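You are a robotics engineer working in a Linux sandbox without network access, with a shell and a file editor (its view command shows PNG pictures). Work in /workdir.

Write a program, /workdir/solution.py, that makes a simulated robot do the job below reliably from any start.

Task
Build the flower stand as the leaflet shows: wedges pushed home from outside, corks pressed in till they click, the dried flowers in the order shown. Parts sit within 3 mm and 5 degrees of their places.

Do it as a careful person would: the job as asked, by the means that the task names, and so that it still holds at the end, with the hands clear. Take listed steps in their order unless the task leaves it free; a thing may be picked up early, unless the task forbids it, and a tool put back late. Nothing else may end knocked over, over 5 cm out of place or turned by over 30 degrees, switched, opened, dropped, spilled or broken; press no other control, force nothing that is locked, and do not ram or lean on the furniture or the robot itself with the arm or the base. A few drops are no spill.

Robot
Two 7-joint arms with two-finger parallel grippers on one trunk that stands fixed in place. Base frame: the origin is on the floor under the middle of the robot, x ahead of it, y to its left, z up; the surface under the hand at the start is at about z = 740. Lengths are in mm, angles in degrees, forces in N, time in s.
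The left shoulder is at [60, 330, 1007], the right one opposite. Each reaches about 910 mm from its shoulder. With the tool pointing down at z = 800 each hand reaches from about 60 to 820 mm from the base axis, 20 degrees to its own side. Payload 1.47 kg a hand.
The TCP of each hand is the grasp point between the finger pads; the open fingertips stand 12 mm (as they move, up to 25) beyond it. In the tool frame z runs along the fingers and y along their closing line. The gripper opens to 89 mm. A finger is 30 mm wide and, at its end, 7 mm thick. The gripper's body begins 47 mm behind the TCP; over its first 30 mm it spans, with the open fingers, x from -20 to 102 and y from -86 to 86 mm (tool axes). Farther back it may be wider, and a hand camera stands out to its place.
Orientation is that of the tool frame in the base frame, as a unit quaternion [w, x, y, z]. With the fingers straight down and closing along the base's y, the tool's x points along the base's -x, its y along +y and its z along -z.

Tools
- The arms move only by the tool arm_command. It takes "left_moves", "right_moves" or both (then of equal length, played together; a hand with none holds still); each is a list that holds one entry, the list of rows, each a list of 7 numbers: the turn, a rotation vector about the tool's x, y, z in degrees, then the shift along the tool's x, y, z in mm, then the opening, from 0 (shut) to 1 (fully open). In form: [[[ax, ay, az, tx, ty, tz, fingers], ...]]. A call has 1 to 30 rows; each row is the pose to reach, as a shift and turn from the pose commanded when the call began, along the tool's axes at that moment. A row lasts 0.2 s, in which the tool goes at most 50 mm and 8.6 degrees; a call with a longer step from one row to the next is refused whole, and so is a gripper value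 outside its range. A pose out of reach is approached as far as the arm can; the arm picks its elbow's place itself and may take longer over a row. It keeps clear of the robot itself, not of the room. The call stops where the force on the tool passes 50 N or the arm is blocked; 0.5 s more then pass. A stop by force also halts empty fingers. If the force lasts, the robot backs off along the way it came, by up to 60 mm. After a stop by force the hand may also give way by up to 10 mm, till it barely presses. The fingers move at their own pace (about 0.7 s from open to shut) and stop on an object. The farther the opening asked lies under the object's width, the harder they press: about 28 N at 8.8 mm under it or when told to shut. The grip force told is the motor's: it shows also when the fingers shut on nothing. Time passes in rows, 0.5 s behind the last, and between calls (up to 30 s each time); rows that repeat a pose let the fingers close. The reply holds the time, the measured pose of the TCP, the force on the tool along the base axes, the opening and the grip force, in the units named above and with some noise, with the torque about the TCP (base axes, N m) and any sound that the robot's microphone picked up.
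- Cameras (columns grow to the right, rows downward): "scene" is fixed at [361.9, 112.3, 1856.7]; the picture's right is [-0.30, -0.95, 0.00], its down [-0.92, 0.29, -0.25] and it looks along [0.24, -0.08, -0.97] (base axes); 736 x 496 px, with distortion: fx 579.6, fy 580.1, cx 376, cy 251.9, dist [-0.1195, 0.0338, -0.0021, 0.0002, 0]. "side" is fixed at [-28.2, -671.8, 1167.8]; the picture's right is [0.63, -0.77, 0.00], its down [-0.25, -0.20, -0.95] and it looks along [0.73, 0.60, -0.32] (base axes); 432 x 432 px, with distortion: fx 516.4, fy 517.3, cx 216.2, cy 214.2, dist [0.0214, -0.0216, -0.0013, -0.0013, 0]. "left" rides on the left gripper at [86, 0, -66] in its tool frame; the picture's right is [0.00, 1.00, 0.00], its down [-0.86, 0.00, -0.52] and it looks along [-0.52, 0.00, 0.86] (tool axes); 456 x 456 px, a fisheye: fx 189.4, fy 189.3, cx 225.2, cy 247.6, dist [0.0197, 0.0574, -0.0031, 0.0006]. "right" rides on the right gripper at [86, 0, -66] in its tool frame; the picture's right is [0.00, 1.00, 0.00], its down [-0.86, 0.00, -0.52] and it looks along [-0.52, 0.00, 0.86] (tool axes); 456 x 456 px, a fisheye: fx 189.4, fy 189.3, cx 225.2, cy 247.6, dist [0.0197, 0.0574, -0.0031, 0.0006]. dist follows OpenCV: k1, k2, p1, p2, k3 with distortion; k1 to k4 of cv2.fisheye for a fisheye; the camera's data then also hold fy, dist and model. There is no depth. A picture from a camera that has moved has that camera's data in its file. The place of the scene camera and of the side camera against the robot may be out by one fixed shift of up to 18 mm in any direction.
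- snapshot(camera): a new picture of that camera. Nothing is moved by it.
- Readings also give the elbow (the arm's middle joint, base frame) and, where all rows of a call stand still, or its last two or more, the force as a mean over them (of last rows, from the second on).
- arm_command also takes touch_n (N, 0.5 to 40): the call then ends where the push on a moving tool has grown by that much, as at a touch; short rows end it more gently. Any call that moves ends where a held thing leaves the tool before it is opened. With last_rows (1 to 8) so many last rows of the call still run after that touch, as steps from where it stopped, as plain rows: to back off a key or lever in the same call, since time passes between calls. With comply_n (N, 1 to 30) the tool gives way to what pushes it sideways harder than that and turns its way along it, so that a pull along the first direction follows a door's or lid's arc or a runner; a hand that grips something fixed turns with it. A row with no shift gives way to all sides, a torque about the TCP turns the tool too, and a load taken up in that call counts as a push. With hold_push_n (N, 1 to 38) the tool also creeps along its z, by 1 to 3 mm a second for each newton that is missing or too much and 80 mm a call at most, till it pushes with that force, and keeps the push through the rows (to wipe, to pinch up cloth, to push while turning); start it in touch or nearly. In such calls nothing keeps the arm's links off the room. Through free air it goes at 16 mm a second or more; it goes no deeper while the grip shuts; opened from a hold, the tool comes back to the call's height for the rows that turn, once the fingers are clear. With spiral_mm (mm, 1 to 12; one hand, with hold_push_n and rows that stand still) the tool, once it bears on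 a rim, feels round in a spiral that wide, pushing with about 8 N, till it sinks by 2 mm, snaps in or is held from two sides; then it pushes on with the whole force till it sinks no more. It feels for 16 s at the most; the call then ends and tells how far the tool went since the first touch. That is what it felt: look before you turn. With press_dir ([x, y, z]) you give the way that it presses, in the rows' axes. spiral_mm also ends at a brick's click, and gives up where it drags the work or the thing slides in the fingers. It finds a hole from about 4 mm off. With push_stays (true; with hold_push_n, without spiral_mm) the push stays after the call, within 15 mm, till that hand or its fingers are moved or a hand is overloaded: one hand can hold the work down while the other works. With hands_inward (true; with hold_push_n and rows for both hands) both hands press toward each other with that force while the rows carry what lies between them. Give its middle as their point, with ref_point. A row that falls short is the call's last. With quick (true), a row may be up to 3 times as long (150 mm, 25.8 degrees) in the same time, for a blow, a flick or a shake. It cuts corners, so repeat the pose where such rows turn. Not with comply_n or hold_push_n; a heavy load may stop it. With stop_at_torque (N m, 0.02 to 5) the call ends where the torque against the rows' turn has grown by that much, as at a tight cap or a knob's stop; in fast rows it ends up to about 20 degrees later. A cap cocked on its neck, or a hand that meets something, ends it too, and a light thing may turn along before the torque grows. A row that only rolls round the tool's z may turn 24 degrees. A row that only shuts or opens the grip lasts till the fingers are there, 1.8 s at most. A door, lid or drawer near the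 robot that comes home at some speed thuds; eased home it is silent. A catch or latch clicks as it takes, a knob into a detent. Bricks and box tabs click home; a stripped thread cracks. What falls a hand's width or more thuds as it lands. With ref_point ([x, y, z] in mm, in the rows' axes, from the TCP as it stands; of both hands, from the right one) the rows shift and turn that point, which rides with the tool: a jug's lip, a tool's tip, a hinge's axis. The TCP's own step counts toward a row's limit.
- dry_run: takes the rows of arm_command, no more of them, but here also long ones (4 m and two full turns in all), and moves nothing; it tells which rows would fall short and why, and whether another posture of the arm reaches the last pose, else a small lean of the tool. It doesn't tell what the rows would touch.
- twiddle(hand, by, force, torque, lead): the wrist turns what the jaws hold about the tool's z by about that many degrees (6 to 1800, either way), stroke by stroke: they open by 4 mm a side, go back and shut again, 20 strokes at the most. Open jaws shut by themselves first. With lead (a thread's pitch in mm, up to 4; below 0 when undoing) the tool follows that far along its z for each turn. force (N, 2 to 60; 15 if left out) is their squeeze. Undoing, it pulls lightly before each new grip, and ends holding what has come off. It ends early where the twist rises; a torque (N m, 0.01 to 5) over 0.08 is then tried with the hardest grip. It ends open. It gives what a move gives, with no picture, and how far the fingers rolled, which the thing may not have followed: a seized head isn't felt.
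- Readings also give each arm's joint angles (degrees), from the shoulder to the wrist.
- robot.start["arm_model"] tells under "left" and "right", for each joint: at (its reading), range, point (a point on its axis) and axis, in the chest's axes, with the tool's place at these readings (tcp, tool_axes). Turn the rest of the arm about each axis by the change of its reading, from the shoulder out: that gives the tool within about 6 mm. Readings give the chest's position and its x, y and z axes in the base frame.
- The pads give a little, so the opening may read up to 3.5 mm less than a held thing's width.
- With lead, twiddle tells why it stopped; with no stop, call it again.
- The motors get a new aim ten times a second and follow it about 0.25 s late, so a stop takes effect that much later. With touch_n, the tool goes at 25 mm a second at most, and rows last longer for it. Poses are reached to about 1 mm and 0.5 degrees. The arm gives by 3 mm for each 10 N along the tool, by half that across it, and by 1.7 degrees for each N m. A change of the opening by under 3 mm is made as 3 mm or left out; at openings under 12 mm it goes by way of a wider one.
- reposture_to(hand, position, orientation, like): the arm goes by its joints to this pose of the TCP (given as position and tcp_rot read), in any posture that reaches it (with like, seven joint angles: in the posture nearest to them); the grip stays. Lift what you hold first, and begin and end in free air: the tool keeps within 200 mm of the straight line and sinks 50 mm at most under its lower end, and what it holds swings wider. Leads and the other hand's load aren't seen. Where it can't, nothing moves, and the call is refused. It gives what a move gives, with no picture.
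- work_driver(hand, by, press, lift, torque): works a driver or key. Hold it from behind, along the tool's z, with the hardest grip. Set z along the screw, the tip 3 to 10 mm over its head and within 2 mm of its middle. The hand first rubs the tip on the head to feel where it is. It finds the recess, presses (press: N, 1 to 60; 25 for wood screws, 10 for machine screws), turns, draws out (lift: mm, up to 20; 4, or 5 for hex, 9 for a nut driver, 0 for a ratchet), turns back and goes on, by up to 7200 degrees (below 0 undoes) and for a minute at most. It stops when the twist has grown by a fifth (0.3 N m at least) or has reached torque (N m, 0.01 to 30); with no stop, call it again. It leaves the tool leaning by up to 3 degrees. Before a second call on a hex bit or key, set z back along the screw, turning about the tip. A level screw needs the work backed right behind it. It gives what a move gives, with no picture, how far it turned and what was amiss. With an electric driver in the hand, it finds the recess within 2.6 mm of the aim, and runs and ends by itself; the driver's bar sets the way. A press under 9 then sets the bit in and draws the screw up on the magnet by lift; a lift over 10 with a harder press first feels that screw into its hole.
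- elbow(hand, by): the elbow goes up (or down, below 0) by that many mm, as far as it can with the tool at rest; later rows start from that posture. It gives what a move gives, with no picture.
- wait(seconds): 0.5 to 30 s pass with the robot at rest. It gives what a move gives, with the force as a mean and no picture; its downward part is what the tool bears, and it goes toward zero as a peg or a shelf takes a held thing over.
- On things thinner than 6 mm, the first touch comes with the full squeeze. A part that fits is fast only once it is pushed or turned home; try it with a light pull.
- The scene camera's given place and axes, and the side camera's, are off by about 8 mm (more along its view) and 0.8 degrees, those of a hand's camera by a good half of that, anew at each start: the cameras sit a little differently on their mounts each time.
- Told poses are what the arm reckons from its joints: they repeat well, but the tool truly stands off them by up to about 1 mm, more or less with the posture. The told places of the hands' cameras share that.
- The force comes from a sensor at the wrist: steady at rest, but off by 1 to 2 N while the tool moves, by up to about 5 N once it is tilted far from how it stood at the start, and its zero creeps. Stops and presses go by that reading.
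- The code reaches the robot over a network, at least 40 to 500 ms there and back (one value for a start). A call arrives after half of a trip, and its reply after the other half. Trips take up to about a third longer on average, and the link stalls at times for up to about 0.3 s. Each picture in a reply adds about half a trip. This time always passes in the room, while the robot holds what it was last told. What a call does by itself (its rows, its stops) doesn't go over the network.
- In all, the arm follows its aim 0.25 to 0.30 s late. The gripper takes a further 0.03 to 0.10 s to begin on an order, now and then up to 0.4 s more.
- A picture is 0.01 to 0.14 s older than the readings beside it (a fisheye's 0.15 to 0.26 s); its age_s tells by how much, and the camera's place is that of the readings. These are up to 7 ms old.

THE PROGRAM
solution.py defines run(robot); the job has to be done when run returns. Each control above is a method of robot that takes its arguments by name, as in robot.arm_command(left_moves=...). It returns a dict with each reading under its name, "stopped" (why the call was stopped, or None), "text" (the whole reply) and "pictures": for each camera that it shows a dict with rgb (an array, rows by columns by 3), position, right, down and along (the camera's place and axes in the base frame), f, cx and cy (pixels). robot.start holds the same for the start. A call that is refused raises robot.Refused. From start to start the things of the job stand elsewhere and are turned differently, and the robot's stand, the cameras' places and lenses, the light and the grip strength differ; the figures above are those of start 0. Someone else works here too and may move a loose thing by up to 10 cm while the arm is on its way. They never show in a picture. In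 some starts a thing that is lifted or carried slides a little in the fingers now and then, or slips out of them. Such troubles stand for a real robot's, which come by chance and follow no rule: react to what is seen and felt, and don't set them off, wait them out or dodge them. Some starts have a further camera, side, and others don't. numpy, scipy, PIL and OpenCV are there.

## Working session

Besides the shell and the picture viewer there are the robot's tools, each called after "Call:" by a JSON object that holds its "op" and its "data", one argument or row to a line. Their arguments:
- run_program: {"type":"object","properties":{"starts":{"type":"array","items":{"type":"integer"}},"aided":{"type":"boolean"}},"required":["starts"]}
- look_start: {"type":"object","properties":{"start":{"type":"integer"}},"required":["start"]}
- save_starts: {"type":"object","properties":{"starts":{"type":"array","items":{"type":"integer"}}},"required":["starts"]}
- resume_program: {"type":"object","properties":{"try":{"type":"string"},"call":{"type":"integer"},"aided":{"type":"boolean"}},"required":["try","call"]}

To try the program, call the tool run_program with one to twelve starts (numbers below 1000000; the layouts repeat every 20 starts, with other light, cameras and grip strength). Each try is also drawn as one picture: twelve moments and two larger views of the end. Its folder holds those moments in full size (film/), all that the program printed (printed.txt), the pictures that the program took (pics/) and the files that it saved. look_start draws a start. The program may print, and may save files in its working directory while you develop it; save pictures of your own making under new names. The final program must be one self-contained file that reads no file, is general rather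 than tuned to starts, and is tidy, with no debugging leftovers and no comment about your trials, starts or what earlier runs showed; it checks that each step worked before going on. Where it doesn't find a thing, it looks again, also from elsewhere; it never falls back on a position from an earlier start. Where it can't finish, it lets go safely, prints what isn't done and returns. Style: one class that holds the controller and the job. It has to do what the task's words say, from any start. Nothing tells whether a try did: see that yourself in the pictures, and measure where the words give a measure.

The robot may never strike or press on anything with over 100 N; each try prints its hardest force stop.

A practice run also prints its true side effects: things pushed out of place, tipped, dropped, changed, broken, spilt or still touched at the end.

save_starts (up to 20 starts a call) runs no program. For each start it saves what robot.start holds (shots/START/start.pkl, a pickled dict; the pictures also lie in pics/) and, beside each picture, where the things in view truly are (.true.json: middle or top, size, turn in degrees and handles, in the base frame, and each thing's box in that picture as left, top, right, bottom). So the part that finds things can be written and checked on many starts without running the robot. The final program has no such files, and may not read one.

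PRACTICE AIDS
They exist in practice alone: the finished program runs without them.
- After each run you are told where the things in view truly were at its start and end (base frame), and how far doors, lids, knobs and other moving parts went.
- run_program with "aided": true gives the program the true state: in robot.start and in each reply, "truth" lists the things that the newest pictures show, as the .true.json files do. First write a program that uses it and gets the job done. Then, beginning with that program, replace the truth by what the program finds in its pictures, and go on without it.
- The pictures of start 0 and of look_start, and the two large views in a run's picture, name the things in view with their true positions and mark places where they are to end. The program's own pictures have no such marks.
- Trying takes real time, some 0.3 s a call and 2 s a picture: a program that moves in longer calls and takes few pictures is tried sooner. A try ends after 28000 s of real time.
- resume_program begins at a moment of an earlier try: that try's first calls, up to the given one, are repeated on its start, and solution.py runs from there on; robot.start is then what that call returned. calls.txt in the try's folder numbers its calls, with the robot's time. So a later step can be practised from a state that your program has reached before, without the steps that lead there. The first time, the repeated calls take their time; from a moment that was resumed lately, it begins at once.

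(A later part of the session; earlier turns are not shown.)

```bash
cd /workdir; W=190 ./lg.py 8 32 540 930 q | grep -v "slid\|sight\|search"; echo;  W=150 ./lg.py 8 30 360 410 j | grep -v "slid\|sight\|search"; W=150 ./lg.py 8 24 825 850 j | grep -v "slid\|sight\|search"
```

```text
540 SETBACK the fingers missed the wedge
 inspect wedge (445.7 -485.8 743.0) y59 t90L ERR[-0.3 -0.8 0.0 y0 t0]
 way out wedge 3712 [3.1] []
 PLAN wedge right seat None cost 47.0 grasp 68 loose [446. -486. 743.] park [440. -29. 743.]
560 k45 confirm wedge edges 0.57 fill 0.66 moved 1.3
 confirm wedge (446.4 -484.8 743.1) y60 t90L ERR[0.4 0.2 0.1 y0 t0]
 inspect wedge (437.2 -33.6 742.9) y118 t90L ERR[0.2 0.4 -0.1 y0 t-0]
 PLAN wedge left seat None cost 26.8 grasp 35 [437. -34. 743.] park [437. 14. 740.]
611 k47 confirm wedge edges 0.73 fill 0.58 moved 0.7
 confirm wedge (436.8 -34.2 742.9) y118 t90L ERR[-0.2 -0.2 -0.1 y0 t-0]
 inspect wedge (435.9 20.3 750.1) y-83 t0L ERR[-0.1 1.3 0.1 y-1 t0]
 PLAN wedge right seat 0 cost 3.6 grasp 4 [436. 20. 750.]
655 k49 confirm wedge edges 0.70 fill 0.38 moved 1.5
 confirm wedge (435.8 21.7 750.0) y-82 t0L ERR[-0.2 2.7 0.0 y-0 t0]
661 SETBACK the wedge slipped out of the fingers
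 inspect wedge (435.4 30.4 750.9) y-82 t2 ERR[0.4 -0.6 0.9 y0 t2]
 PLAN wedge right seat 0 cost 5.5 grasp 0 [435. 30. 751.]
682 k51 confirm wedge edges 0.68 fill 0.58 moved 0.4
 confirm wedge (435.8 30.6 750.9) y-82 t2 ERR[0.8 -0.4 0.9 y0 t2]
 wedge out 16.7 0
 check wedg 0.34/0.14
 check wedg 0.51/0.40
713 pinched 29.6
 check wedg 0.47/-0.00
 inspect tube (751.7 -553.1 752.5) y20 t90L ERR[0.7 -0.1 -0.5 y0 t0]
 PLAN tube right seat 2 cost 6.3 grasp 12 [476. -156. 753.]
743 k58 confirm tube edges 0.36 fill -0.71 moved 0.5
 confirm tube (475.7 -156.7 752.6) y-33 t90L ERR[0.7 0.3 -0.4 y0 t-0]
 gone parts tray -0.5060769444519765
 gone sign -0.31767183374877234
 SETBACK the tube is not where it was
 inspect parts tray (603.5 -370.8 763.3) y1 t0L | tube LOST | sign (503.2 -371.9 762.8) y-89 t0L ERR[0.2 0.1 -0.2 y0 t0]
 inspect tube (475.2 -156.8 752.5) y52 t90L ERR[0.2 0.2 -0.5 y0 t-0]
 PLAN tube right seat 2 cost 8.0 grasp 17 [475. -157. 752.]
806 k61 confirm tube edges 0.86 fill 0.89 moved 1.3
 confirm tube (474.5 -155.6 752.4) y-35 t90L ERR[-0.5 1.4 -0.6 y0 t-0]
825 lowered tube left 58.5
832 lowered tube left 1.1
 check tube 0.32/0.56
 PLAN tube right seat 3 cost 1.8 grasp 6 [536. -505. 786.]
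841 k67 confirm tube edges 0.70 fill 0.85 moved 0.2
 confirm tube (536.1 -504.3 785.9) y51 t0L ERR[0.1 -0.3 -0.1 y0 t0]
856 lowered tube left 2.7
 check tube 0.11/0.17
 PLAN tube right seat 1 cost 16.0 grasp 0 [742. -362. 786.]
867 k70 confirm tube edges 0.53 fill 0.76 moved 2.2
 confirm tube (744.2 -361.4 786.0) y173 t0L ERR[-0.8 0.6 -0.0 y0 t0]
884 lowered tube left 66.3
889 lowered tube left 2.7
 check tube 0.17/-0.27
 SETBACK the tube is not in its seat
 inspect tube (576.1 -51.4 812.0) y-160 t177 ERR[1.1 -2.4 4.0 y0 t177]
 way out tube 372 [3.] []
 PLAN tube right seat None cost 45.3 grasp 26 loose [576. -51. 812.] park [456. -44. 832.]
922 k75 confirm tube edges 0.30 fill -0.41 moved 0.3
 confirm tube (576.2 -51.2 812.1) y-94 t177 ERR[1.2 -2.2 4.1 y0 t177]
 SETBACK the tube is not where it was

363 #137 r r23 [437.9 35.6 808.4] l25 J [34 22 18 120 -50 41 -71] w 24.1
 inspect cork LOST | cork LOST | wedge (592.4 33.8 766.2) y-127 t81 ERR[-107.6 51.8 23.2 y0 t-9]
368 #139 r r15 [563.3 24. 879.1] l25 J [15 22 22 114 -34 25 -138] w 24.1
#140Lr 371 #141 r r3 [563.4 24. 930.1] l25 J [12 17 26 112 -28 31 -144] w 24.1
373 #142 r repost [602.4 17.2 921.2] l0 J [31 37 2 72 -1 70 -87] w 24.1
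375 #143 r r5 [602.3 15.9 854.7] l0 J [31 40 2 78 -2 62 -86] F [-1.2, 0.0, 3.6] w 24.4 stopped in row 5 (right hand): the force on the tool passed its lim
 SETBACK the hand did not get there
380 #144 r r21 [563.4 23.7 878.5] l25 J [24 21 12 114 -27 23 -143] w 24.1
#145Lr 387 #146 r r22 [604.4 16.5 854.5] l0 J [30 41 4 77 -3 62 -86] F [-1.4, -1.3, 12.0] w 24.4
388 #147 r repost [602.3 16.5 921.6] l0 J [32 37 2 73 -1 70 -87] w 24.1
390 #148 r r5 [604. 17.5 854.6] l0 J [31 41 2 78 -2 62 -87] F [-2.3, -1.2, 11.6] w 24.9
 SETBACK the hand did not get there
396 #149 r r21 [561.8 22.2 870.4] l25 J [27 21 9 115 -26 22 -143] w 24.1
397 #150 r repost [563.4 23.5 904.2] l25 J [36 18 0 114 -16 25 -151] w 24.1
398 #151 r r3 [564.2 23.3 878.5] l25 J [36 20 0 115 -18 22 -149] w 24.1
#152Lr 405 #153 r r23 [603.4 17.9 854.5] l0 J [37 41 -6 78 5 61 -90] F [-2.6, -0.4, 11.0] w 24.9
406 #154 r repost [601.9 17. 921.5] l0 J [32 37 1 73 -1 70 -87] w 24.1
408 #155 r r5 [604.1 16.3 854.6] l0 J [31 41 2 78 -1 62 -86] F [-2.3, -1.5, 11.7] w 24.9
 SETBACK the hand did not get there
828 #337 r r16 [622.1 -235.3 905.1] l15 J [2 19 14 105 -24 54 -96] w 35.2
#338Lr  k67 confirm tube edges 0.59 fill 0.81 moved 1.1
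 confirm tube (635.9 -254.3 794.0) y125 t0L ERR[0.9 -0.3 -0.0 y0 t0]
832 #339 r r13 t3 [631.4 -248.9 846.3] l15 J [1 25 12 106 -27 46 -95] w 35.2
833 #340 r r1 [631.4 -248.7 846.5] l15 J [1 25 12 106 -27 46 -95] w 24.8
835 #341 r r5 [631.8 -248.7 891.4] l15 J [1 22 13 104 -24 52 -97] w 24.8
839 #342 r r19 [561.4 55.8 947.5] l15 J [30 37 20 70 -27 79 -68] F [-0.1, -1.0, 10.9] w 24.8
841 #343 r repost [561.2 55.7 990.1] l15 J [44 36 -2 63 -14 84 -76] w 24.8
842 #344 r r4 [562. 55.8 947.1] l15 J [44 36 -1 70 -15 76 -74] F [0.1, -0.9, 11.2] w 24.8
 SETBACK the hand did not get there
 PLAN tube right seat 3 cost 1.6 grasp 26 [566. 50. 895.]
845 #345 r r6 [561.9 56.2 946.4] l15 J [44 36 -1 70 -15 77 -74] F [-0.2, -0.9, 19.9] w 24.8
846 #346 r repost [561.2 55. 963.3] l15 J [43 36 -1 67 -15 80 -75] w 24.8
847 #347 r r3 [560.7 56.3 945.9] l15 J [43 36 0 71 -15 76 -74] F [-0.4, -0.8, 7.8] w 24.8
 SETBACK the hand did not get there
```

```bash
cd /workdir; W=170 ./lg.py 8 30 300 345 | grep -v "slid\|sight\|search"; W=170 ./lg.py 8 37 325 362 | grep -v "slid\|sight\|search";  W=170 ./lg.py 8 32 652 662 | grep -v "slid\|sight\|search"
```

```text
304 #117 r r14 [697.4 -44.6 880.2] l13 w 58.5
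307 #118 r r13 [661.6 -50.9 895.9] l25 w 58.5
 inspect cork LOST | cork LOST | wedge (699.9 -18.8 743.9) y-172 t90 ERR[-0.1 -0.8 0.9 y0 t-0]
 way out wedge 3498 [2.5] []
 way out wedge 4052 [3.3] []
 PLAN wedge right seat None cost 23.3 grasp 68 loose [568. -157. 759.] park [448. 32. 740.]
322 #120 r repost [575.1 -146.2 869.7] l6 w 58.5
323 #121 r r3 [575.4 -146.8 843.7] l6 w 24.4
#122Lr  k25 confirm wedge edges 0.67 fill 0.60 moved 0.2
 confirm wedge (568.2 -157.1 759.0) y63 t1 ERR[0.2 -0.1 1.0 y0 t1]
327 #123 r r12 t3 [567.9 -146.2 784.5] l6 w 24.4
329 #124 r r1 [568. -146.7 784.6] l6 w 15.1
331 #125 r r5 [568. -146.8 829.3] l6 w 15.1
337 #126 r r25 [454.4 34.4 800.1] l5 w 15.1
339 #127 r r6 t3 [454. 35.2 776.1] l5 w 15.1 TOUCH6
342 #128 r r7 [453.9 29.4 836.3] l5 w 24.1 thud, thud
344 #129 r repost [440.5 29.4 834.] l25 w 24.1
328 #155 r r14 [636.1 2.5 914.] l10 w 12.0
331 #156 r r13 [643.5 -18.8 865.3] l0 w 12.0
#157Lr 337 #158 r r25 [658.9 -49.6 862.] l25 F [-0.8, -0.4, 1.5] w 12.0
 inspect cork LOST | wedge (663.7 -18.8 750.0) y160 t0L ERR[-0.3 1.2 0.0 y-0 t0]
 way out wedge 3530 [3.7] []
 PLAN wedge right seat None cost 24.9 grasp 68 loose [664. -19. 750.] park [439. -3. 740.]
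345 #160 r r22 [688.8 -27.5 826.4] l0 w 14.8
#161Lr  k35 confirm wedge edges 0.62 fill 0.69 moved 0.5
 confirm wedge (664.0 -19.1 750.0) y160 t0L ERR[0.0 0.9 0.0 y0 t0]
349 #162 r r13 t3 [688.9 -28.3 765.6] l0 w 14.8
350 #163 r r1 [688.8 -28.3 765.5] l0 w 6.5
352 #164 r r5 [689. -28.2 811.6] l0 w 6.5
356 #165 r r21 [446.1 -33.9 789.7] l0 w 6.5
358 #166 r r6 t3 [445.6 -34.3 765.3] l0 w 6.5 TOUCH6
360 #167 r r7 [446. -34.3 825.3] l0 w 14.1 thud
655 #274 r r14 [435.9 20.2 830.1] l15 w 16.0
#275Lr  k49 confirm wedge edges 0.70 fill 0.38 moved 1.5
 confirm wedge (435.8 21.7 750.0) y-82 t0L ERR[-0.2 2.7 0.0 y-0 t0]
658 #276 r r12 t3 [438. 6.8 771.8] l15 w 16.0
659 #277 r r1 [438. 6.8 771.9] l15 w 6.1
661 #278 r r5 [438.1 6. 816.7] l15 w 0.0 stopped in row 5 (right hand): the held thing left the tool; the commanded pose is now the measured one
 SETBACK the wedge slipped out of the fingers
```

```bash
cd /workdir; ls; wc -l src/*; cat src/00_head.py src/10_build.py src/12_kit.py src/14_tint.py
```

```text
build.py
cam.py
dev.py
exp_kin.py
exp_phys.py
exp_survey.py
explore1.py
lg.py
m2.sh
mkphys.py
mock.py
mont.py
pics
py
replay.py
run2.sh
runs
shots
solution.py
src
src_bak1
src_bak2
start0
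tmp
truth.py
   107 src/00_head.py
   130 src/10_build.py
    83 src/12_kit.py
    33 src/14_tint.py
    53 src/15_free.py
    86 src/17_grasp.py
    16 src/25_init.py
    71 src/30_arm.py
   164 src/32_move.py
   203 src/40_see.py
   176 src/45_find.py
    72 src/50_world.py
   181 src/52_track.py
   235 src/55_plan.py
   299 src/60_job.py
    63 src/80_dbg.py
     4 src/90_run.py
    21 src/91_dbgrun.py
  1997 total
"""Builds the flower stand of the leaflet with a two-armed robot.

Lengths are in mm, angles in degrees and forces in N. A pose is a 4x4 matrix in the base frame.
"""
from functools import lru_cache
from types import SimpleNamespace as Record

import cv2
import numpy as np
from numpy.linalg import inv as inverse
from scipy.spatial import cKDTree
from scipy.spatial.transform import Rotation

HANDS = ('left', 'right')
X, Y, Z = np.eye(3)


# ---------------------------------------------------------------- geometry

def pose(position=(0, 0, 0), axes=np.eye(3)):
    result = np.eye(4)
    result[:3, :3], result[:3, 3] = axes, position
    return result


def shift(x=0.0, y=0.0, z=0.0):
    return pose((x, y, z))


def turn(axis, degrees):
    return pose(axes=cv2.Rodrigues(np.radians(degrees) * np.asarray(axis, float))[0])


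def carry(a, points):
    return np.asarray(points) @ a[:3, :3].T + a[:3, 3]


def carry_all(poses, points):
    return points @ poses[:, :3, :3].transpose(0, 2, 1) + poses[:, None, :3, 3]


def motions(shifts, turns):
    """A stack of poses from rows of shifts and of rotation vectors."""
    result = np.tile(np.eye(4), (len(shifts), 1, 1))
    result[:, :3, :3], result[:, :3, 3] = Rotation.from_rotvec(turns, degrees=True).as_matrix(), shifts
    return result


def about(point, motion):
    return pose(point) @ motion @ pose(-np.asarray(point))


def moved(a, by):
    return pose(a[:3, 3] + by, a[:3, :3])


def dot(a, b):
    return np.einsum('...i,...i->...', a, b)


def norm(v):
    return np.sqrt(dot(v, v))


def unit(v):
    return v / (norm(v)[..., None] + 1e-12)


def apart(a, b):
    return norm(a[:3, 3] - b[:3, 3])


def turn_between(a, b):
    """The rotation vector, in a's axes, that turns pose a into pose b."""
    return Rotation.from_matrix(a[:3, :3].T @ b[:3, :3]).as_rotvec(degrees=True)


def blend(a, b, share):
    return moved(a @ turn(turn_between(a, b), share), share * (b - a)[:3, 3])


def tip_onto(a, b):
    """The shortest turn that takes direction a to direction b."""
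    axis = np.cross(a, b)
    return turn(unit(axis), np.degrees(np.arctan2(norm(axis), a @ b)))


def heading(v):
    return np.degrees(np.arctan2(v[1], v[0]))


def tool_pose(position, yaw, lean=0.0):
    """Fingers down, the camera looking toward yaw; a lean swings the fingers that way."""
    return moved(turn(Z, yaw) @ turn(Y, 180 - lean), position)


def thin_out(poses):
    """As few of the poses after the first as leave each within one row's step of the one before."""
    kept = [poses[0]]
    for place, after in zip(poses[1:], poses[2:]):
        if apart(kept[-1], after) > 43 or norm(turn_between(kept[-1], after)) > 7.7:
            kept.append(place)
    return [*kept[1:], *poses[1:][-1:]]


def other_hand(hand):
    return HANDS[hand == 'left']


# ---------------------------------------------------------------- shapes

def oblong(size_x, size_y, z, x=0.0, y=0.0):
    return np.array([[x + i * size_x / 2, y + j * size_y / 2, z]
                     for i, j in ((-1, -1), (1, -1), (1, 1), (-1, 1))])


def circle(width, z, x=0.0, y=0.0):
    angles = np.linspace(0, 2 * np.pi, 24, endpoint=False)
    return np.c_[x + width / 2 * np.cos(angles), y + width / 2 * np.sin(angles), np.full(24, z)]


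def scaled(ring, factor):
    return ring.mean(0) + factor * (ring - ring.mean(0))


def skin(rings):
    """The surface through the rings: its facets, and its outer edges.

    An edge holds its start, its end, and the normals and middles of the two facets that meet there.
    """
    a = np.array(rings, float)
    b = np.roll(a, -1, 1)
    normals = unit(np.cross(b[1:] - a[:-1], a[1:] - b[:-1]))
    facets = np.stack([a[:-1], b[:-1], b[1:], a[1:]], 2)
    middles = facets.mean(2)
    around = np.stack([a[1:-1], b[1:-1], normals[:-1], normals[1:], middles[:-1], middles[1:]], 2)
    along = np.stack([a[:-1], a[1:], np.roll(normals, 1, 1), normals, np.roll(middles, 1, 1), middles], 2)
    edges = np.concatenate([around.reshape(-1, 6, 3), along.reshape(-1, 6, 3)])
    return Record(facets=facets.reshape(-1, 4, 3), edges=edges[dot(edges[:, 5] - edges[:, 4], edges[:, 2]) < -1e-3])


def body(*rings):
    return skin([scaled(rings[0], 0.01), *rings, scaled(rings[-1], 0.01)])


def turned(*profile):
    """A round body from pairs of width and height."""
    return body(*[circle(width, z) for width, z in profile])


def hole(ring, inward=-Z):
    rim = skin([scaled(ring, 1.8), ring, ring + 10 * inward]).edges
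    return Record(facets=np.zeros((0, 4, 3)), edges=rim[np.abs(rim[:, 2] @ inward) > 0.9])


def block(size_x, size_y, bottom, top, x=0.0, y=0.0, round_off=False):
    """A box or an upright cylinder: its middle, its half sizes, and whether it is round."""
    return [x, y, (bottom + top) / 2, size_x / 2, size_y / 2, (top - bottom) / 2, round_off]


def rod(width, bottom, top):
    return block(width, width, bottom, top, round_off=True)


def block_body(solid):
    x, y, z, half_x, half_y, half_z, _ = solid
    return body(*[oblong(2 * half_x, 2 * half_y, z + side * half_z, x, y) for side in (-1, 1)])


def surface(solids, spacing):
    """Points all over the faces of the blocks."""
    clouds = []
    for solid in np.array(solids, float):
        half = solid[3:6]
        ticks = [np.linspace(-1, 1, int(np.ceil(2 * size / spacing)) + 1) for size in half]
        for k in range(3):
            face = np.stack(np.meshgrid(*ticks[:k], [-1, 1], *ticks[k + 1:]), -1).reshape(-1, 3)
            if solid[6]:
                face[:, :2] /= np.maximum(1, norm(face[:, :2]))[:, None]
            clouds.append(solid[:3] + face * half)
    return np.unique(np.concatenate(clouds), axis=0)


def edge_samples(edges, spacing):
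    counts = np.maximum(1, np.round(norm(edges[:, 1] - edges[:, 0]) / spacing)).astype(int)
    shares = np.concatenate([(np.arange(count) + 0.5) / count for count in counts])[:, None]
    edges = np.repeat(edges, counts, 0)
    tangents = unit(edges[:, 1] - edges[:, 0])
    return Record(points=edges[:, 0] + shares * (edges[:, 1] - edges[:, 0]), tangents=tangents, normals=edges[:, 2:4],
                  widths=2 * norm(np.cross(edges[:, 4:] - edges[:, :1], tangents[:, None])),
                  smooth=dot(edges[:, 2], edges[:, 3]) > 0.85)


def face_samples(facets, count=240):
    """Points spread evenly over the facets, with normals as long as the area that each stands for."""
    normals = np.cross(facets[:, 2] - facets[:, 0], facets[:, 3] - facets[:, 1]) / 2
    areas, steps = np.cumsum(norm(normals)), np.arange(count) + 0.5
    chosen = np.searchsorted(areas, steps / count * areas[-1])
    u, v = (steps * 0.7549 % 1)[:, None], (steps * 0.5698 % 1)[:, None]
    a, b, c, d = facets[chosen].transpose(1, 0, 2)
    return Record(points=(a + u * (b - a)) * (1 - v) + (d + u * (c - d)) * v,
                  normals=unit(normals[chosen]) * areas[-1] / count)


def shape(colour, solids, bodies=None, holes=(), spacing=2.0, rests=(), order=1, levels=(0, 8)):
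    """A thing's model: its edges and faces to see it by, and blocks for what it hides and touches.

    The rests are the ways in which it can lie other than upright, the levels the heights over the table at which it
    may do so; order counts the turns about z after which it looks the same.
    """
    skins = [*(bodies or map(block_body, solids)), *holes]
    facets = np.concatenate([each.facets for each in skins])
    corners = np.unique(facets.reshape(-1, 3).round(2), axis=0)
    middle = (corners.min(0) + corners.max(0)) / 2
    span = norm(corners - middle).max()
    return Record(colour=colour, solids=np.array(solids, float), cloud=surface(solids, 2.0), corners=corners,
                  edges=edge_samples(np.concatenate([each.edges for each in skins]), spacing),
                  faces=face_samples(facets), middle=middle, span=span, radius=span,
                  rests=np.array([pose(), *rests]), levels=np.array(levels),
                  symmetries=np.array([turn(Z, 360 * k / order) for k in range(order)]))


def first_hit(solids, origin, rays, margin):
    """How far each ray goes before it meets one of the blocks, grown by margin."""
    result = np.full(len(rays), np.inf)
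    steps = 1 / np.where(np.abs(rays.T) < 1e-6, 1e-6, rays.T)
    for solid in solids:
        start, half = origin - solid[:3], np.maximum(solid[3:6] + margin, 0.1)
        middle, span = -start[:, None] * steps, half[:, None] * np.abs(steps)
        enter, leave = (middle - span).max(0), (middle + span).min(0)
        if solid[6]:
            flat = rays[:, 0] ** 2 + rays[:, 1] ** 2 + 1e-12
            nearest = -rays[:, :2] @ start[:2] / flat
            chord = np.sqrt(np.maximum(nearest ** 2 + (half[0] ** 2 - start[:2] @ start[:2]) / flat, 0))
            enter, leave = np.maximum(enter, nearest - chord), np.minimum(leave, nearest + chord)
        result = np.where((0 < enter) & (enter < leave) & (enter < result), enter, result)
    return result


# ---------------------------------------------------------------- the kit

TABLE, TABLE_EDGE, LEAFLET = 740.0, 410.0, 850.0
POST_X, ROW_Y, TUBE_X = 104.0, 18.0, (-66.0, -22.0, 22.0, 66.0)
TRAY_Y = (-84.0, -28.0, 28.0, 84.0)
ON_FACE = [turn(X, 90), turn(X, -90)]


def rail_shape(colour, slot_width):
    holes = [hole(oblong(16.8, slot_width, 10, x)) for x in (-POST_X, POST_X)]
    holes += [hole(circle(25.4, 10, x)) for x in TUBE_X]
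    return shape(colour, [block(244, 48, 0, 10)], holes=holes, spacing=4, order=2, levels=(0, 16))


def post_shape():
    profile = [(27, 0), (30, 1.5), (30, 16), (42, 16), (42, 36), (30, 36), (30, 71.5), (25, 74), (20, 74),
               (20, 105), (14, 108)]
    slot = np.array([[8, -3.4, 84], [8, 3.4, 84], [8, 3.4, 94.7], [8, -3.4, 94.7]])
    solids = [block(16, 30, 0, 72), block(16, 42, 16, 36), block(16, 20, 72, 106), block(16, 14, 106, 108)]
    return shape('oak', solids, [body(*[oblong(16, *ring) for ring in profile])],
                 [hole(slot, -X), hole(carry(turn(Z, 180), slot), X)], 2.5, [turn(Y, 90), turn(X, 90)], 2)


def wedge_shape():
    rings = [oblong(top, 6, x, -top / 2) for top, x in ((7, -24), (10, 0), (20, 0), (20, 14))]
    solids = [block(14, 6, 0, 20, x=7), block(24, 6, 0, 7, x=-12), block(12, 6, 7, 8.5, x=-6)]
    return shape('walnut', solids, [body(*[carry(turn(Y, 90), ring) for ring in rings])], spacing=1.5,
                 rests=[*ON_FACE, turn(Y, 18), turn(Y, -18), turn(X, 180) @ turn(Y, -28)],
                 levels=(0, 8, 90))


def stem_shape(colour, length, width, head):
    """A dried flower of that length, with a head of that width and height."""
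    angles = np.radians(np.linspace(-80, 80, 9))
    bloom = turned(*zip(width * np.cos(angles), length - head / 2 + head / 2 * np.sin(angles)))
    stalk = turned((3, 0), (3, length - head))
    stalk.facets = stalk.facets[:0]
    solids = [rod(3, 0, length - head), rod(0.55 * width, length - head + 1, length - 1),
              rod(0.9 * width, length - 0.7 * head, length - 0.3 * head)]
    model = shape(colour, solids, [bloom, stalk], spacing=4, rests=[turn(Y, 85)], order=24)
    model.corners = np.r_[model.corners, circle(3, 0)]
    model.neck, model.radius = length - head, length
    return model


SHAPES = {
    'rail tray': shape('slate', [block(260, 240, 0, 8), *[block(45, 31.5, 8, 24.8, x, -80) for x in (-65, 65)],
                                 *[block(8, 140, 8, 16, x, 42.5) for x in (-44, 44)]], spacing=6, levels=[0]),
    'parts tray': shape('slate', [block(260, 240, 0, 8), block(35, 202, 8, 20, -35), block(41, 208, 8, 39, 35),
                                  block(19, 188, 8, 47, 100), block(20, 71, 8, 13.5, -100),
                                  *[block(20, 52, 8, 13.5, -100, y) for y in (-82, 82)]], spacing=6, levels=[0],
                        holes=[hole(circle(width, z, x, y))
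                               for width, z, x in ((19.5, 20, -35), (25.8, 39, 35)) for y in TRAY_Y]),
    'plinth': shape('oak', [block(244, 100, 0, 22)], spacing=4, levels=[0],
                    holes=[*[hole(oblong(16.3, 30.3, 22, x, ROW_Y)) for x in (-POST_X, POST_X)],
                           hole(oblong(57.6, 5, 22, 0, -38))]),
    'dark rail': rail_shape('walnut', 30.6),
    'pale rail': rail_shape('oak', 20.4),
    'post': post_shape(),
    'wedge': wedge_shape(),
    'tube': shape('glass', [rod(25, 7, 92), rod(18, 1, 7)], spacing=3, rests=[turn(Y, 90), turn(Y, 72)], order=24,
                  bodies=[turned((9, 0), (15.5, 1.2), (20.5, 3.8), (23.8, 7.3), (25, 11.5), (25, 92))]),
    'cork': shape('oak', [rod(28, 0, 11), rod(19, -10, 0)], [turned((17, -10), (21, -6), (21, 0), (28, 0), (28, 11))],
                  [hole(circle(12.3, 11))], 3, [turn(Y, 62), turn(Y, 180)], 24, (0, 8, 10)),
    'lavender': stem_shape('purple', 164, 14.5, 44),
    'billy button': stem_shape('yellow', 143, 23.5, 24),
    'globe amaranth': stem_shape('crimson', 144, 20.5, 25),
    'bunny tail': stem_shape('cream', 156, 19.5, 36),
    'sign': shape('slate', [block(56, 4, 0, 30)], rests=ON_FACE),
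}
FLAT_THINGS = ('rail tray', 'parts tray', 'plinth')
LARGE_THINGS = ('plinth', 'pale rail', 'dark rail', 'rail tray', 'parts tray')
FLOWERS = ('lavender', 'billy button', 'globe amaranth', 'bunny tail')
KIT = (*LARGE_THINGS, 'post', 'post', *FLOWERS, *['tube'] * 4, *['cork'] * 4, 'wedge', 'wedge', 'sign')

# Poses that are easily taken for each other, and where things lie against others in the kit as it is laid out.
LOOK_ALIKES = {'plinth': [turn(Z, 180)], 'rail': [shift(-44), shift(44)], 'tray': [turn(Z, 90 * k) for k in (1, 2, 3)]}
LAID_OUT = {'dark rail': ('pale rail', [turn(Z, angle) @ shift(0, 85) for angle in (0, 180)]),
            'rail tray': ('dark rail', [turn(Z, angle) @ shift(0, -85, -16) for angle in (0, 180)]),
            'sign': ('parts tray', [shift(-100, 0, 8) @ turn(Z, -90)]),
            **{flower: ('parts tray', [shift(100, y, 8) for y in TRAY_Y]) for flower in FLOWERS}}


# ---------------------------------------------------------------- colours

SHADES = np.array([[0.33, 0.34, 0.33], [1, -1, 0], [-0.5, -0.5, 1]], np.float32)
TINTS = np.array([[1, 0, -1], [-0.5, 1, -0.5], [0, 1, 0]], np.float32)


def above(limit, softness, warm=0.0, green=0.0, light=0.0):
    """A soft bound on a pixel's tints, which are logarithms measured against the table's colour."""
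    return np.array([warm, green, light, -limit], np.float32) / softness


def below(limit, softness, **tints):
    return -above(limit, softness, **tints)


COLOURS = {
    'oak': [above(0.17, 0.07, warm=1), above(-0.025, 0.015, green=1, warm=-0.06), below(0.2, 0.04, green=1)],
    'walnut': [above(0.09, 0.05, warm=1), below(-0.017, 0.012, green=1, warm=-0.04), above(-0.18, 0.04, green=1),
               below(-0.1, 0.2, light=1)],
    'glass': [above(0.028, 0.015, green=1), above(0.035, 0.015, green=1, warm=-0.2), below(0.2, 0.04, green=1)],
    'slate': [below(-0.075, 0.04, warm=1, light=0.03), below(0.035, 0.015, green=1), above(-0.06, 0.02, green=1)],
    'purple': [below(-0.13, 0.05, green=1), below(0.1, 0.1, warm=1)],
    'yellow': [above(0.22, 0.06, green=1), above(0.5, 0.1, warm=1)],
    'crimson': [below(-0.2, 0.06, green=1), above(0.25, 0.1, warm=1)],
    'cream': [above(0.018, 0.01, green=1), above(0.01, 0.04, warm=1), below(0.3, 0.05, warm=1)],
}

# The stages of a fit: how many pixels far it looks for an edge, and whether by colour or else by shade.
FINE_STAGES = [(4, False), (3, False), (2, False), (1.5, False)]
STAGES = [(5, True), (3, True), (3, False), (2, False), (1.5, False)]
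WIDE_STAGES = [(14, True), (12, True), (10, True), (7, True), *STAGES]
```

```bash
cd /workdir; cat src/15_free.py src/17_grasp.py src/25_init.py src/30_arm.py
```

```text
def freedom(members, frame, shifts, turns):
    """A way for things or views to move together in a fit, with the spread to expect along the frame's axes."""
    return Record(members=members, frame=frame, motion=pose(), spread=np.r_[shifts * np.ones(3), turns * np.ones(3)])


def among(thing, things):
    return any(thing is other for other in things)


# ---------------------------------------------------------------- the arms

JOINT_LIMITS = np.array([[-170, -110, -170, 24, -170, -85, -169], [170, 110, 170, 168, 170, 170, 169]])
EASY_JOINTS = np.array([[-120, -60, -70, 42, -95, 10, -150], [120, 75, 70, 150, 95, 130, 150]])
JOINT_WEIGHTS = np.array([0, 0, 1.2, 0, 0.5, 0, 0.02]) * 1e-4
WIDEST, STAND_OFF, ARMS_APART = 89.0, 60.0, 190.0
AT_EASE = {'left': tool_pose((260, 480, 1080), 215), 'right': tool_pose((260, -480, 1080), 145)}
SURVEYED = {'left': np.array([600.0, 280, 1030]), 'right': np.array([600.0, -280, 1030])}
SURVEY_ROUND = np.array([(-130, -220, 0), (80, -190, 0), (120, 0, 0), (70, 200, 0), (-130, 220, 0)])
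CAMERA_AND_WRIST = [block(34, 34, -80, -44, x=94), block(40, 30, -80, -60, x=58), block(30, 44, -128, -82, x=-47),
                    rod(100, -270, -150)]
ARM_GIRTH = np.array([(0, 0, -55), (45, 0, -35), (-45, 0, -35), (0, 45, -35), (0, -45, -35)])
MAP_CORNER, MAP_SIZE = np.array([100, -800]), np.array([900, 1600])


def fingertip(opening):
    """How far the fingertips stand beyond the TCP at this opening."""
    return np.sqrt(55 ** 2 - (opening / 2 - 9) ** 2) - 30


@lru_cache(maxsize=None)
def gripper_shape(opening):
    """Blocks for the finger plates and their ribs, then for the links and the body."""
    tip, half = fingertip(opening), opening / 2
    fingers = [(31, 7, tip - 42, tip, 3.5), (16, 7, tip - 42, tip - 6, 10.5), (32, 22, tip - 54, tip - 36, 12),
               (32, 38, -50, tip - 52, 19)]
    solids = [block(*sizes, y=side * (half + out)) for *sizes, out in fingers for side in (-1, 1)]
    return Record(solids=np.array([*solids, block(64, 106, -150, -47, x=7)]), middle=-50 * Z, radius=125.0)


@lru_cache(maxsize=None)
def gripper_cloud(opening, shut_to, coming=0.0):
    """Points on all that the gripper sweeps as it comes so far along its axis and shuts to that width."""
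    solids = np.r_[gripper_shape(opening).solids, CAMERA_AND_WRIST] + [0, 0, -coming / 2, 0, 0, coming / 2, 0]
    fingers = np.r_[solids[:4], gripper_shape(shut_to).solids[:2]]
    return np.r_[surface(fingers, 5.5), surface(solids[4:] + np.array([0, 0, 0, 3, 3, 3, 0]), 13)].astype(np.float32)


def cells(points):
    """Where the points fall in a flattened height map of square millimetres."""
    row, column = (np.clip(points[..., k] - MAP_CORNER[k], 0, MAP_SIZE[k] - 1).astype(np.int32) for k in (0, 1))
    return row * MAP_SIZE[1] + column


# ---------------------------------------------------------------- grasps and seats

def grasps(width, rows, frame=pose(), cost=0.0, plays=(10, 6)):
    """Ways to hold a thing, with the fingers closing along the frame's y and the camera on either side.

    A row holds the tool's tilt toward the frame's x, the x and z of a point on the fingertips' edge, how far the
    edge's middle lies from that point, and how far short of its seat the thing is let go; None where it can't be
    seated in this grasp. A play is how much wider than the thing the fingers open.
    """
    return [Record(pose=frame @ shift(x, 0, z) @ turn(Y, 180 + tilt) @ shift(aside) @ turn(Z, side)
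                   @ shift(z=-fingertip(width)), width=width, least=max(width - 2.5, width / 2),
                   opening=width + play, short=short, cost=cost + 1.5 * (play < plays[0]))
            for tilt, x, z, aside, short in rows for side in (0, 180) for play in plays]


def stem_grasps(neck):
    """By the stalk, just under the head; the fingers stop above the cork, and the flower slides the rest."""
    rows = [(90, -10, neck - 2.5, -16, 136.5 - neck), (75, -9, neck - 5, -16, 138 - neck)]
    return grasps(3, rows, plays=[13]) + grasps(3, [(90, -3.5, neck - 3, -16, 137 - neck)], cost=3, plays=[13])


ACROSS, BACK_ACROSS = turn(Z, -90), turn(Z, 90)
WEDGE_ENDS = [(90, -1.8, 1.5, 16, None), (90, -1.8, 0, 4, None), (90, -1.8, 12, -16, None)]
RAIL_GRASPS = (grasps(48, [(0, 0, -2, 0, 0), (15, 0, 0, 0, 0), (30, 0, 2, 0, 0)], plays=(12, 6))
               + grasps(48, [(0, 0, 1.5, 0, 0), (15, 0, 5.5, 0, 0)], cost=1, plays=(12, 6))
               + grasps(48, [(0, 26, -2, 0, 0), (0, 26, 1.5, 0, 0)], cost=1, plays=(12, 6)))
GRASPS = {
    'post': (grasps(16, [(0, 0, 80, 0, 0), (15, 0, 82, 0, 0), (30, 0, 84, 0, 0)], ACROSS, plays=(14, 6))
             + grasps(20, [(0, 0, 80, 0, 0), (15, 0, 82, 0, 0), (30, 0, 86, 0, 0)], cost=0.5, plays=(14, 6))
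             + grasps(20, [(30, -6.5, 88, -16, 0), (45, -6.5, 91, -16, 0), (60, -6.5, 100, -16, 0),
                           (90, -6.5, 108, -16, 0)], cost=1)
             + grasps(30, [(90, -6.5, 54, 0, None), (120, -6.5, 46, 16, None), (135, -6.5, 53, 16, None)], cost=1)
             + grasps(16, [(45, -8, 85, -16, 0), (90, -8, 55, 0, None)], ACROSS, cost=2, plays=[10])),
    'dark rail': RAIL_GRASPS,
    'pale rail': RAIL_GRASPS,
    'wedge': (grasps(6, [(0, -3, 7.5, -16, 7), (-15, 1.5, 4, -16, 7), (15, -3, 11, -16, 7)])
              + grasps(6, [(0, -3, 11, -16, 7), (-15, 1.5, 7, -16, 7), (-30, 6.5, 4, -16, 7), (-30, 6.5, 7, -16, 7),
                           (30, -3, 17.5, -16, 7)], cost=1.5, plays=[10])
              + grasps(6, [(0, 13, 7.5, 16, None), (-18, 0, 8, 0, None), (18, 0, 10, 0, None), (90, -4, 10, 0, None),
                           (150, 7, 13, 0, None)], cost=1, plays=[10])
              + [grasp for frame in (ACROSS, BACK_ACROSS) for grasp in
                 grasps(38, WEDGE_ENDS, shift(-5) @ frame, plays=(8, 5))
                 + grasps(20, [(90, -1.8, z, 0, None) for z in (0, -10, 10)], shift(7, 0, 10) @ frame @ turn(X, 90),
                          cost=1, plays=[8])]),
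    'tube': (grasps(25, [(0, 0, 72, 0, 0), (15, 0, 75, 0, 0), (30, 0, 76, 6, 0)])
             + grasps(25, [(30, -10.5, 81, -16, 5), (45, -10.5, 87, -16, 6), (60, -10.5, 92, -16, 6),
                           (90, -10.5, 99, -16, 3)], cost=1, plays=[7])
             + grasps(25, [(90, -8, 50, 0, None), (120, -10.5, 40, 16, None), (135, -10.5, 46, 16, None)], plays=[8])),
    'cork': (grasps(28, [(0, 0, 1.5, 0, 0), (15, 8, 1.5, 16, 0)])
             + grasps(28, [(0, 0, 4.5, 0, 0), (30, 4.5, 1.5, 16, 0), (30, 8.7, -2, 16, 0), (45, 5, -1.5, 16, 0), (60, -2, 0.5, 16, 0),
                           (180, 0, 9.5, 0, None), (135, 6, 9.5, -16, None), (90, -6, 5, 0, None)], cost=1, plays=[8])),
    **{flower: stem_grasps(SHAPES[flower].neck) for flower in FLOWERS},
    'sign': (grasps(56, [(20, 10, 12.5, 16, 0), (30, 4, 12.5, 16, 0), (45, 2, 12.5, 16, 0), (60, -3, 12.5, 16, 0)], ACROSS)
             + grasps(56, [(0, 0, 12.5, 0, None), (90, -1, 1.5, 16, None), (-90, 1, 1.5, -16, None)], ACROSS, plays=[8])),
}
PINCHES = grasps(30, [(tilt, 0, 14, 0, 0) for tilt in (0, -15, 15, -30, 30)], shift(-1) @ ACROSS, plays=[28])
PRESSES = grasps(0, [(0, 0, 11, 0, 0), (12, 8, 11, 16, 0), (25, 8, 11, 16, 0)], plays=[0])
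DRAGS = [grasp for frame, width in ((pose(), 20), (turn(Z, 180), 20), (ACROSS, 16), (BACK_ACROSS, 16))
         for grasp in grasps(width, [(0, 0, 80, 0, 0), (15, 0, 82, 0, 0)], frame, plays=[12])]


def fitting(seats, into, entry, slack, parked):
    """How a kind of part goes on the stand, and on the table.

    That is: its seats in the plinth's frame, the kind of part that takes it, from where it comes to its seat, the
    shifts and turns that it can make there, and the ways in which it may be put down for a new grasp.
    """
    return Record(seats=seats, into=into, entry=np.array(entry, float), slack=slack, parked=parked)


STEPS = {
    'post': fitting([shift(x, ROW_Y, 6) for x in (-POST_X, POST_X)], 'plinth', 26 * Z, (0.2, (0.5, 0.5, 0.7)),
                    [pose(), turn(Y, 90)]),
    'dark rail': fitting([shift(0, ROW_Y, 42)], 'plinth', 82 * Z, (0.4, 0.15), [pose()]),
    'pale rail': fitting([shift(0, ROW_Y, 80)], 'plinth', 44 * Z, (0.5, 0.15), [pose()]),
    'wedge': fitting([shift(0, ROW_Y, 90.3) @ turn(Z, angle) @ shift(POST_X + 8) for angle in (0, 180)], 'post',
                     (28, 0, 1.8), ((3, 0.3, 0.5), 1.5), [turn(X, 8), turn(X, -8), pose(), *ON_FACE]),
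    'tube': fitting([shift(x, ROW_Y, 22) for x in TUBE_X], 'pale rail', 78 * Z, (0.3, 0.3), [turn(Y, 90)]),
    'cork': fitting([shift(x, ROW_Y, 114) for x in TUBE_X], 'tube', 19 * Z, (0.6, 1.0), [pose(), turn(Y, 90)]),
    **{flower: fitting([shift(x, ROW_Y, 25)], 'cork', 112 * Z, ((1.5, 1.5, 1), (2.5, 2.5, 0.1)), [turn(Y, 85)])
       for flower, x in zip(FLOWERS, TUBE_X)},
    'sign': fitting([shift(0, -38, 12)], 'plinth', 19 * Z, (0.5, (2, 0.2, 0.5)), [pose(), *ON_FACE]),
}
DETOUR = 14.0


class StandBuilder:
    """The controller of both arms, and the job. A RuntimeError stands for a setback from which it goes on."""

    def __init__(self, robot):
        self.robot, self.state, self.random = robot, robot.start, np.random.default_rng(0)
        self.arms = {hand: self.read_arm(hand) for hand in HANDS}
        self.openings = dict.fromkeys(HANDS, WIDEST)
        self.mounts, self.rays, self.whites = {}, {}, {}
        self.things = [Record(kind=kind, shape=SHAPES[kind], pose=None, level=True, clear=False, last=None, seat=None,
                              home=False, misses=0) for kind in KIT]
        self.bycolour = ('tube',)
        self.plinth, self.load, self.clicked = self.things[0], None, False
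        self.sure, self.surveys, self.setbacks, self.giving_up = 0.4, 0, 0, False

    # ------------------------------------------------------------ kinematics

    def read_arm(self, hand):
        start = self.robot.start
        model = start['arm_model'][hand]
        chest = pose(start['chest position'], np.array(start['chest axes']).T)
        axes = unit(np.array(model['axis']) @ chest[:3, :3].T)
        return Record(at=np.array(model['at']), range=np.array(model['range']), axes=axes,
                      skew=np.cross(np.eye(3), axes[:, None]), points=carry(chest, model['point']),
                      tool=self.tool(hand))

    def forward(self, hand, joints):
        """Tool axes, TCP, joint axes and joint points for each row of joint angles."""
        arm = self.arms[hand]
        change = np.radians(joints - arm.at)[..., None, None]
        turns = np.eye(3) + np.sin(change) * arm.skew + (1 - np.cos(change)) * (arm.skew @ arm.skew)
        frame, offset = np.tile(np.eye(3), (len(joints), 1, 1)), np.zeros((len(joints), 3))
        axes, points = [], []
        for k in range(7):
            axes.append(frame @ arm.axes[k])
            points.append(frame @ arm.points[k] + offset)
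            frame = frame @ turns[:, k]
            offset = points[k] - frame @ arm.points[k]
        return (frame @ arm.tool[:3, :3], frame @ arm.tool[:3, 3] + offset,
                np.stack(axes, 1), np.stack(points, 1))

    def tool_poses(self, hand, joints):
        poses = np.tile(pose(), (len(joints), 1, 1))
        poses[:, :3, :3], poses[:, :3, 3], _, _ = self.forward(hand, joints)
        return poses

    @staticmethod
    def strain(joints):
        """How awkward postures are, and the slope of that by joint."""
        beyond = joints - np.clip(joints, EASY_JOINTS[0], EASY_JOINTS[1])
        return ((joints ** 2) @ JOINT_WEIGHTS + (beyond ** 2).sum(-1) / 200,
                2 * joints * JOINT_WEIGHTS + beyond / 100)

    def upright_posture(self, hand, poses):
        """A first guess at the joints: elbow up, arm in one plane, the last joint turned to suit."""
        arm = self.arms[hand]
        wrist = poses[:, :3, 3] - 240 * poses[:, :3, 2] - arm.points[0]
        joints = np.tile([0.0, 20, 0, 95, 0, 70, 0], (len(poses), 1))
        joints[:, 0] = heading(wrist.T) * arm.axes[0, 2]
        frame, _, axes, _ = self.forward(hand, joints)
        rest = frame.transpose(0, 2, 1) @ poses[:, :3, :3]
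        roll = np.degrees(np.arctan2(rest[:, 1, 0] - rest[:, 0, 1], rest[:, 0, 0] + rest[:, 1, 1]))
        joints[:, 6] = roll * np.sum(axes[:, 6] * frame[:, :, 2], -1)
        return joints

    def postures(self, hand, poses, like=None):
        """Joint angles for each pose, and their strain: infinite where the pose is out of reach."""
        poses = np.asarray(poses)
        joints = self.upright_posture(hand, poses) if like is None else np.zeros((len(poses), 7)) + like
        for step in range(22):
            frame, tcp, axes, points = self.forward(hand, joints)
            twist = Rotation.from_matrix(poses[:, :3, :3] @ frame.transpose(0, 2, 1)).as_rotvec()
            error = np.concatenate([(poses[:, :3, 3] - tcp) / 300, twist], 1)
            columns = np.concatenate([np.cross(axes, tcp[:, None] - points) / 300, axes], 2)
            rows = columns.transpose(0, 2, 1)
            drift = np.zeros_like(joints)
            if like is None and step < 16:
                drift = np.clip(-self.strain(joints)[1], -0.25, 0.25)
            wanted = error[..., None] - rows @ drift[..., None]
            change = drift + (columns @ np.linalg.solve(rows @ columns + 4e-4 * np.eye(6), wanted))[..., 0]
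            change /= np.maximum(1, np.abs(change).max(1, keepdims=True) / 0.45)
            joints = np.clip(joints + np.degrees(change), JOINT_LIMITS[0], JOINT_LIMITS[1])
            if like is not None and norm(error).max() < 1e-3:
                break
        return joints, np.where(norm(error) < 4e-3, self.strain(joints)[0], np.inf)
```

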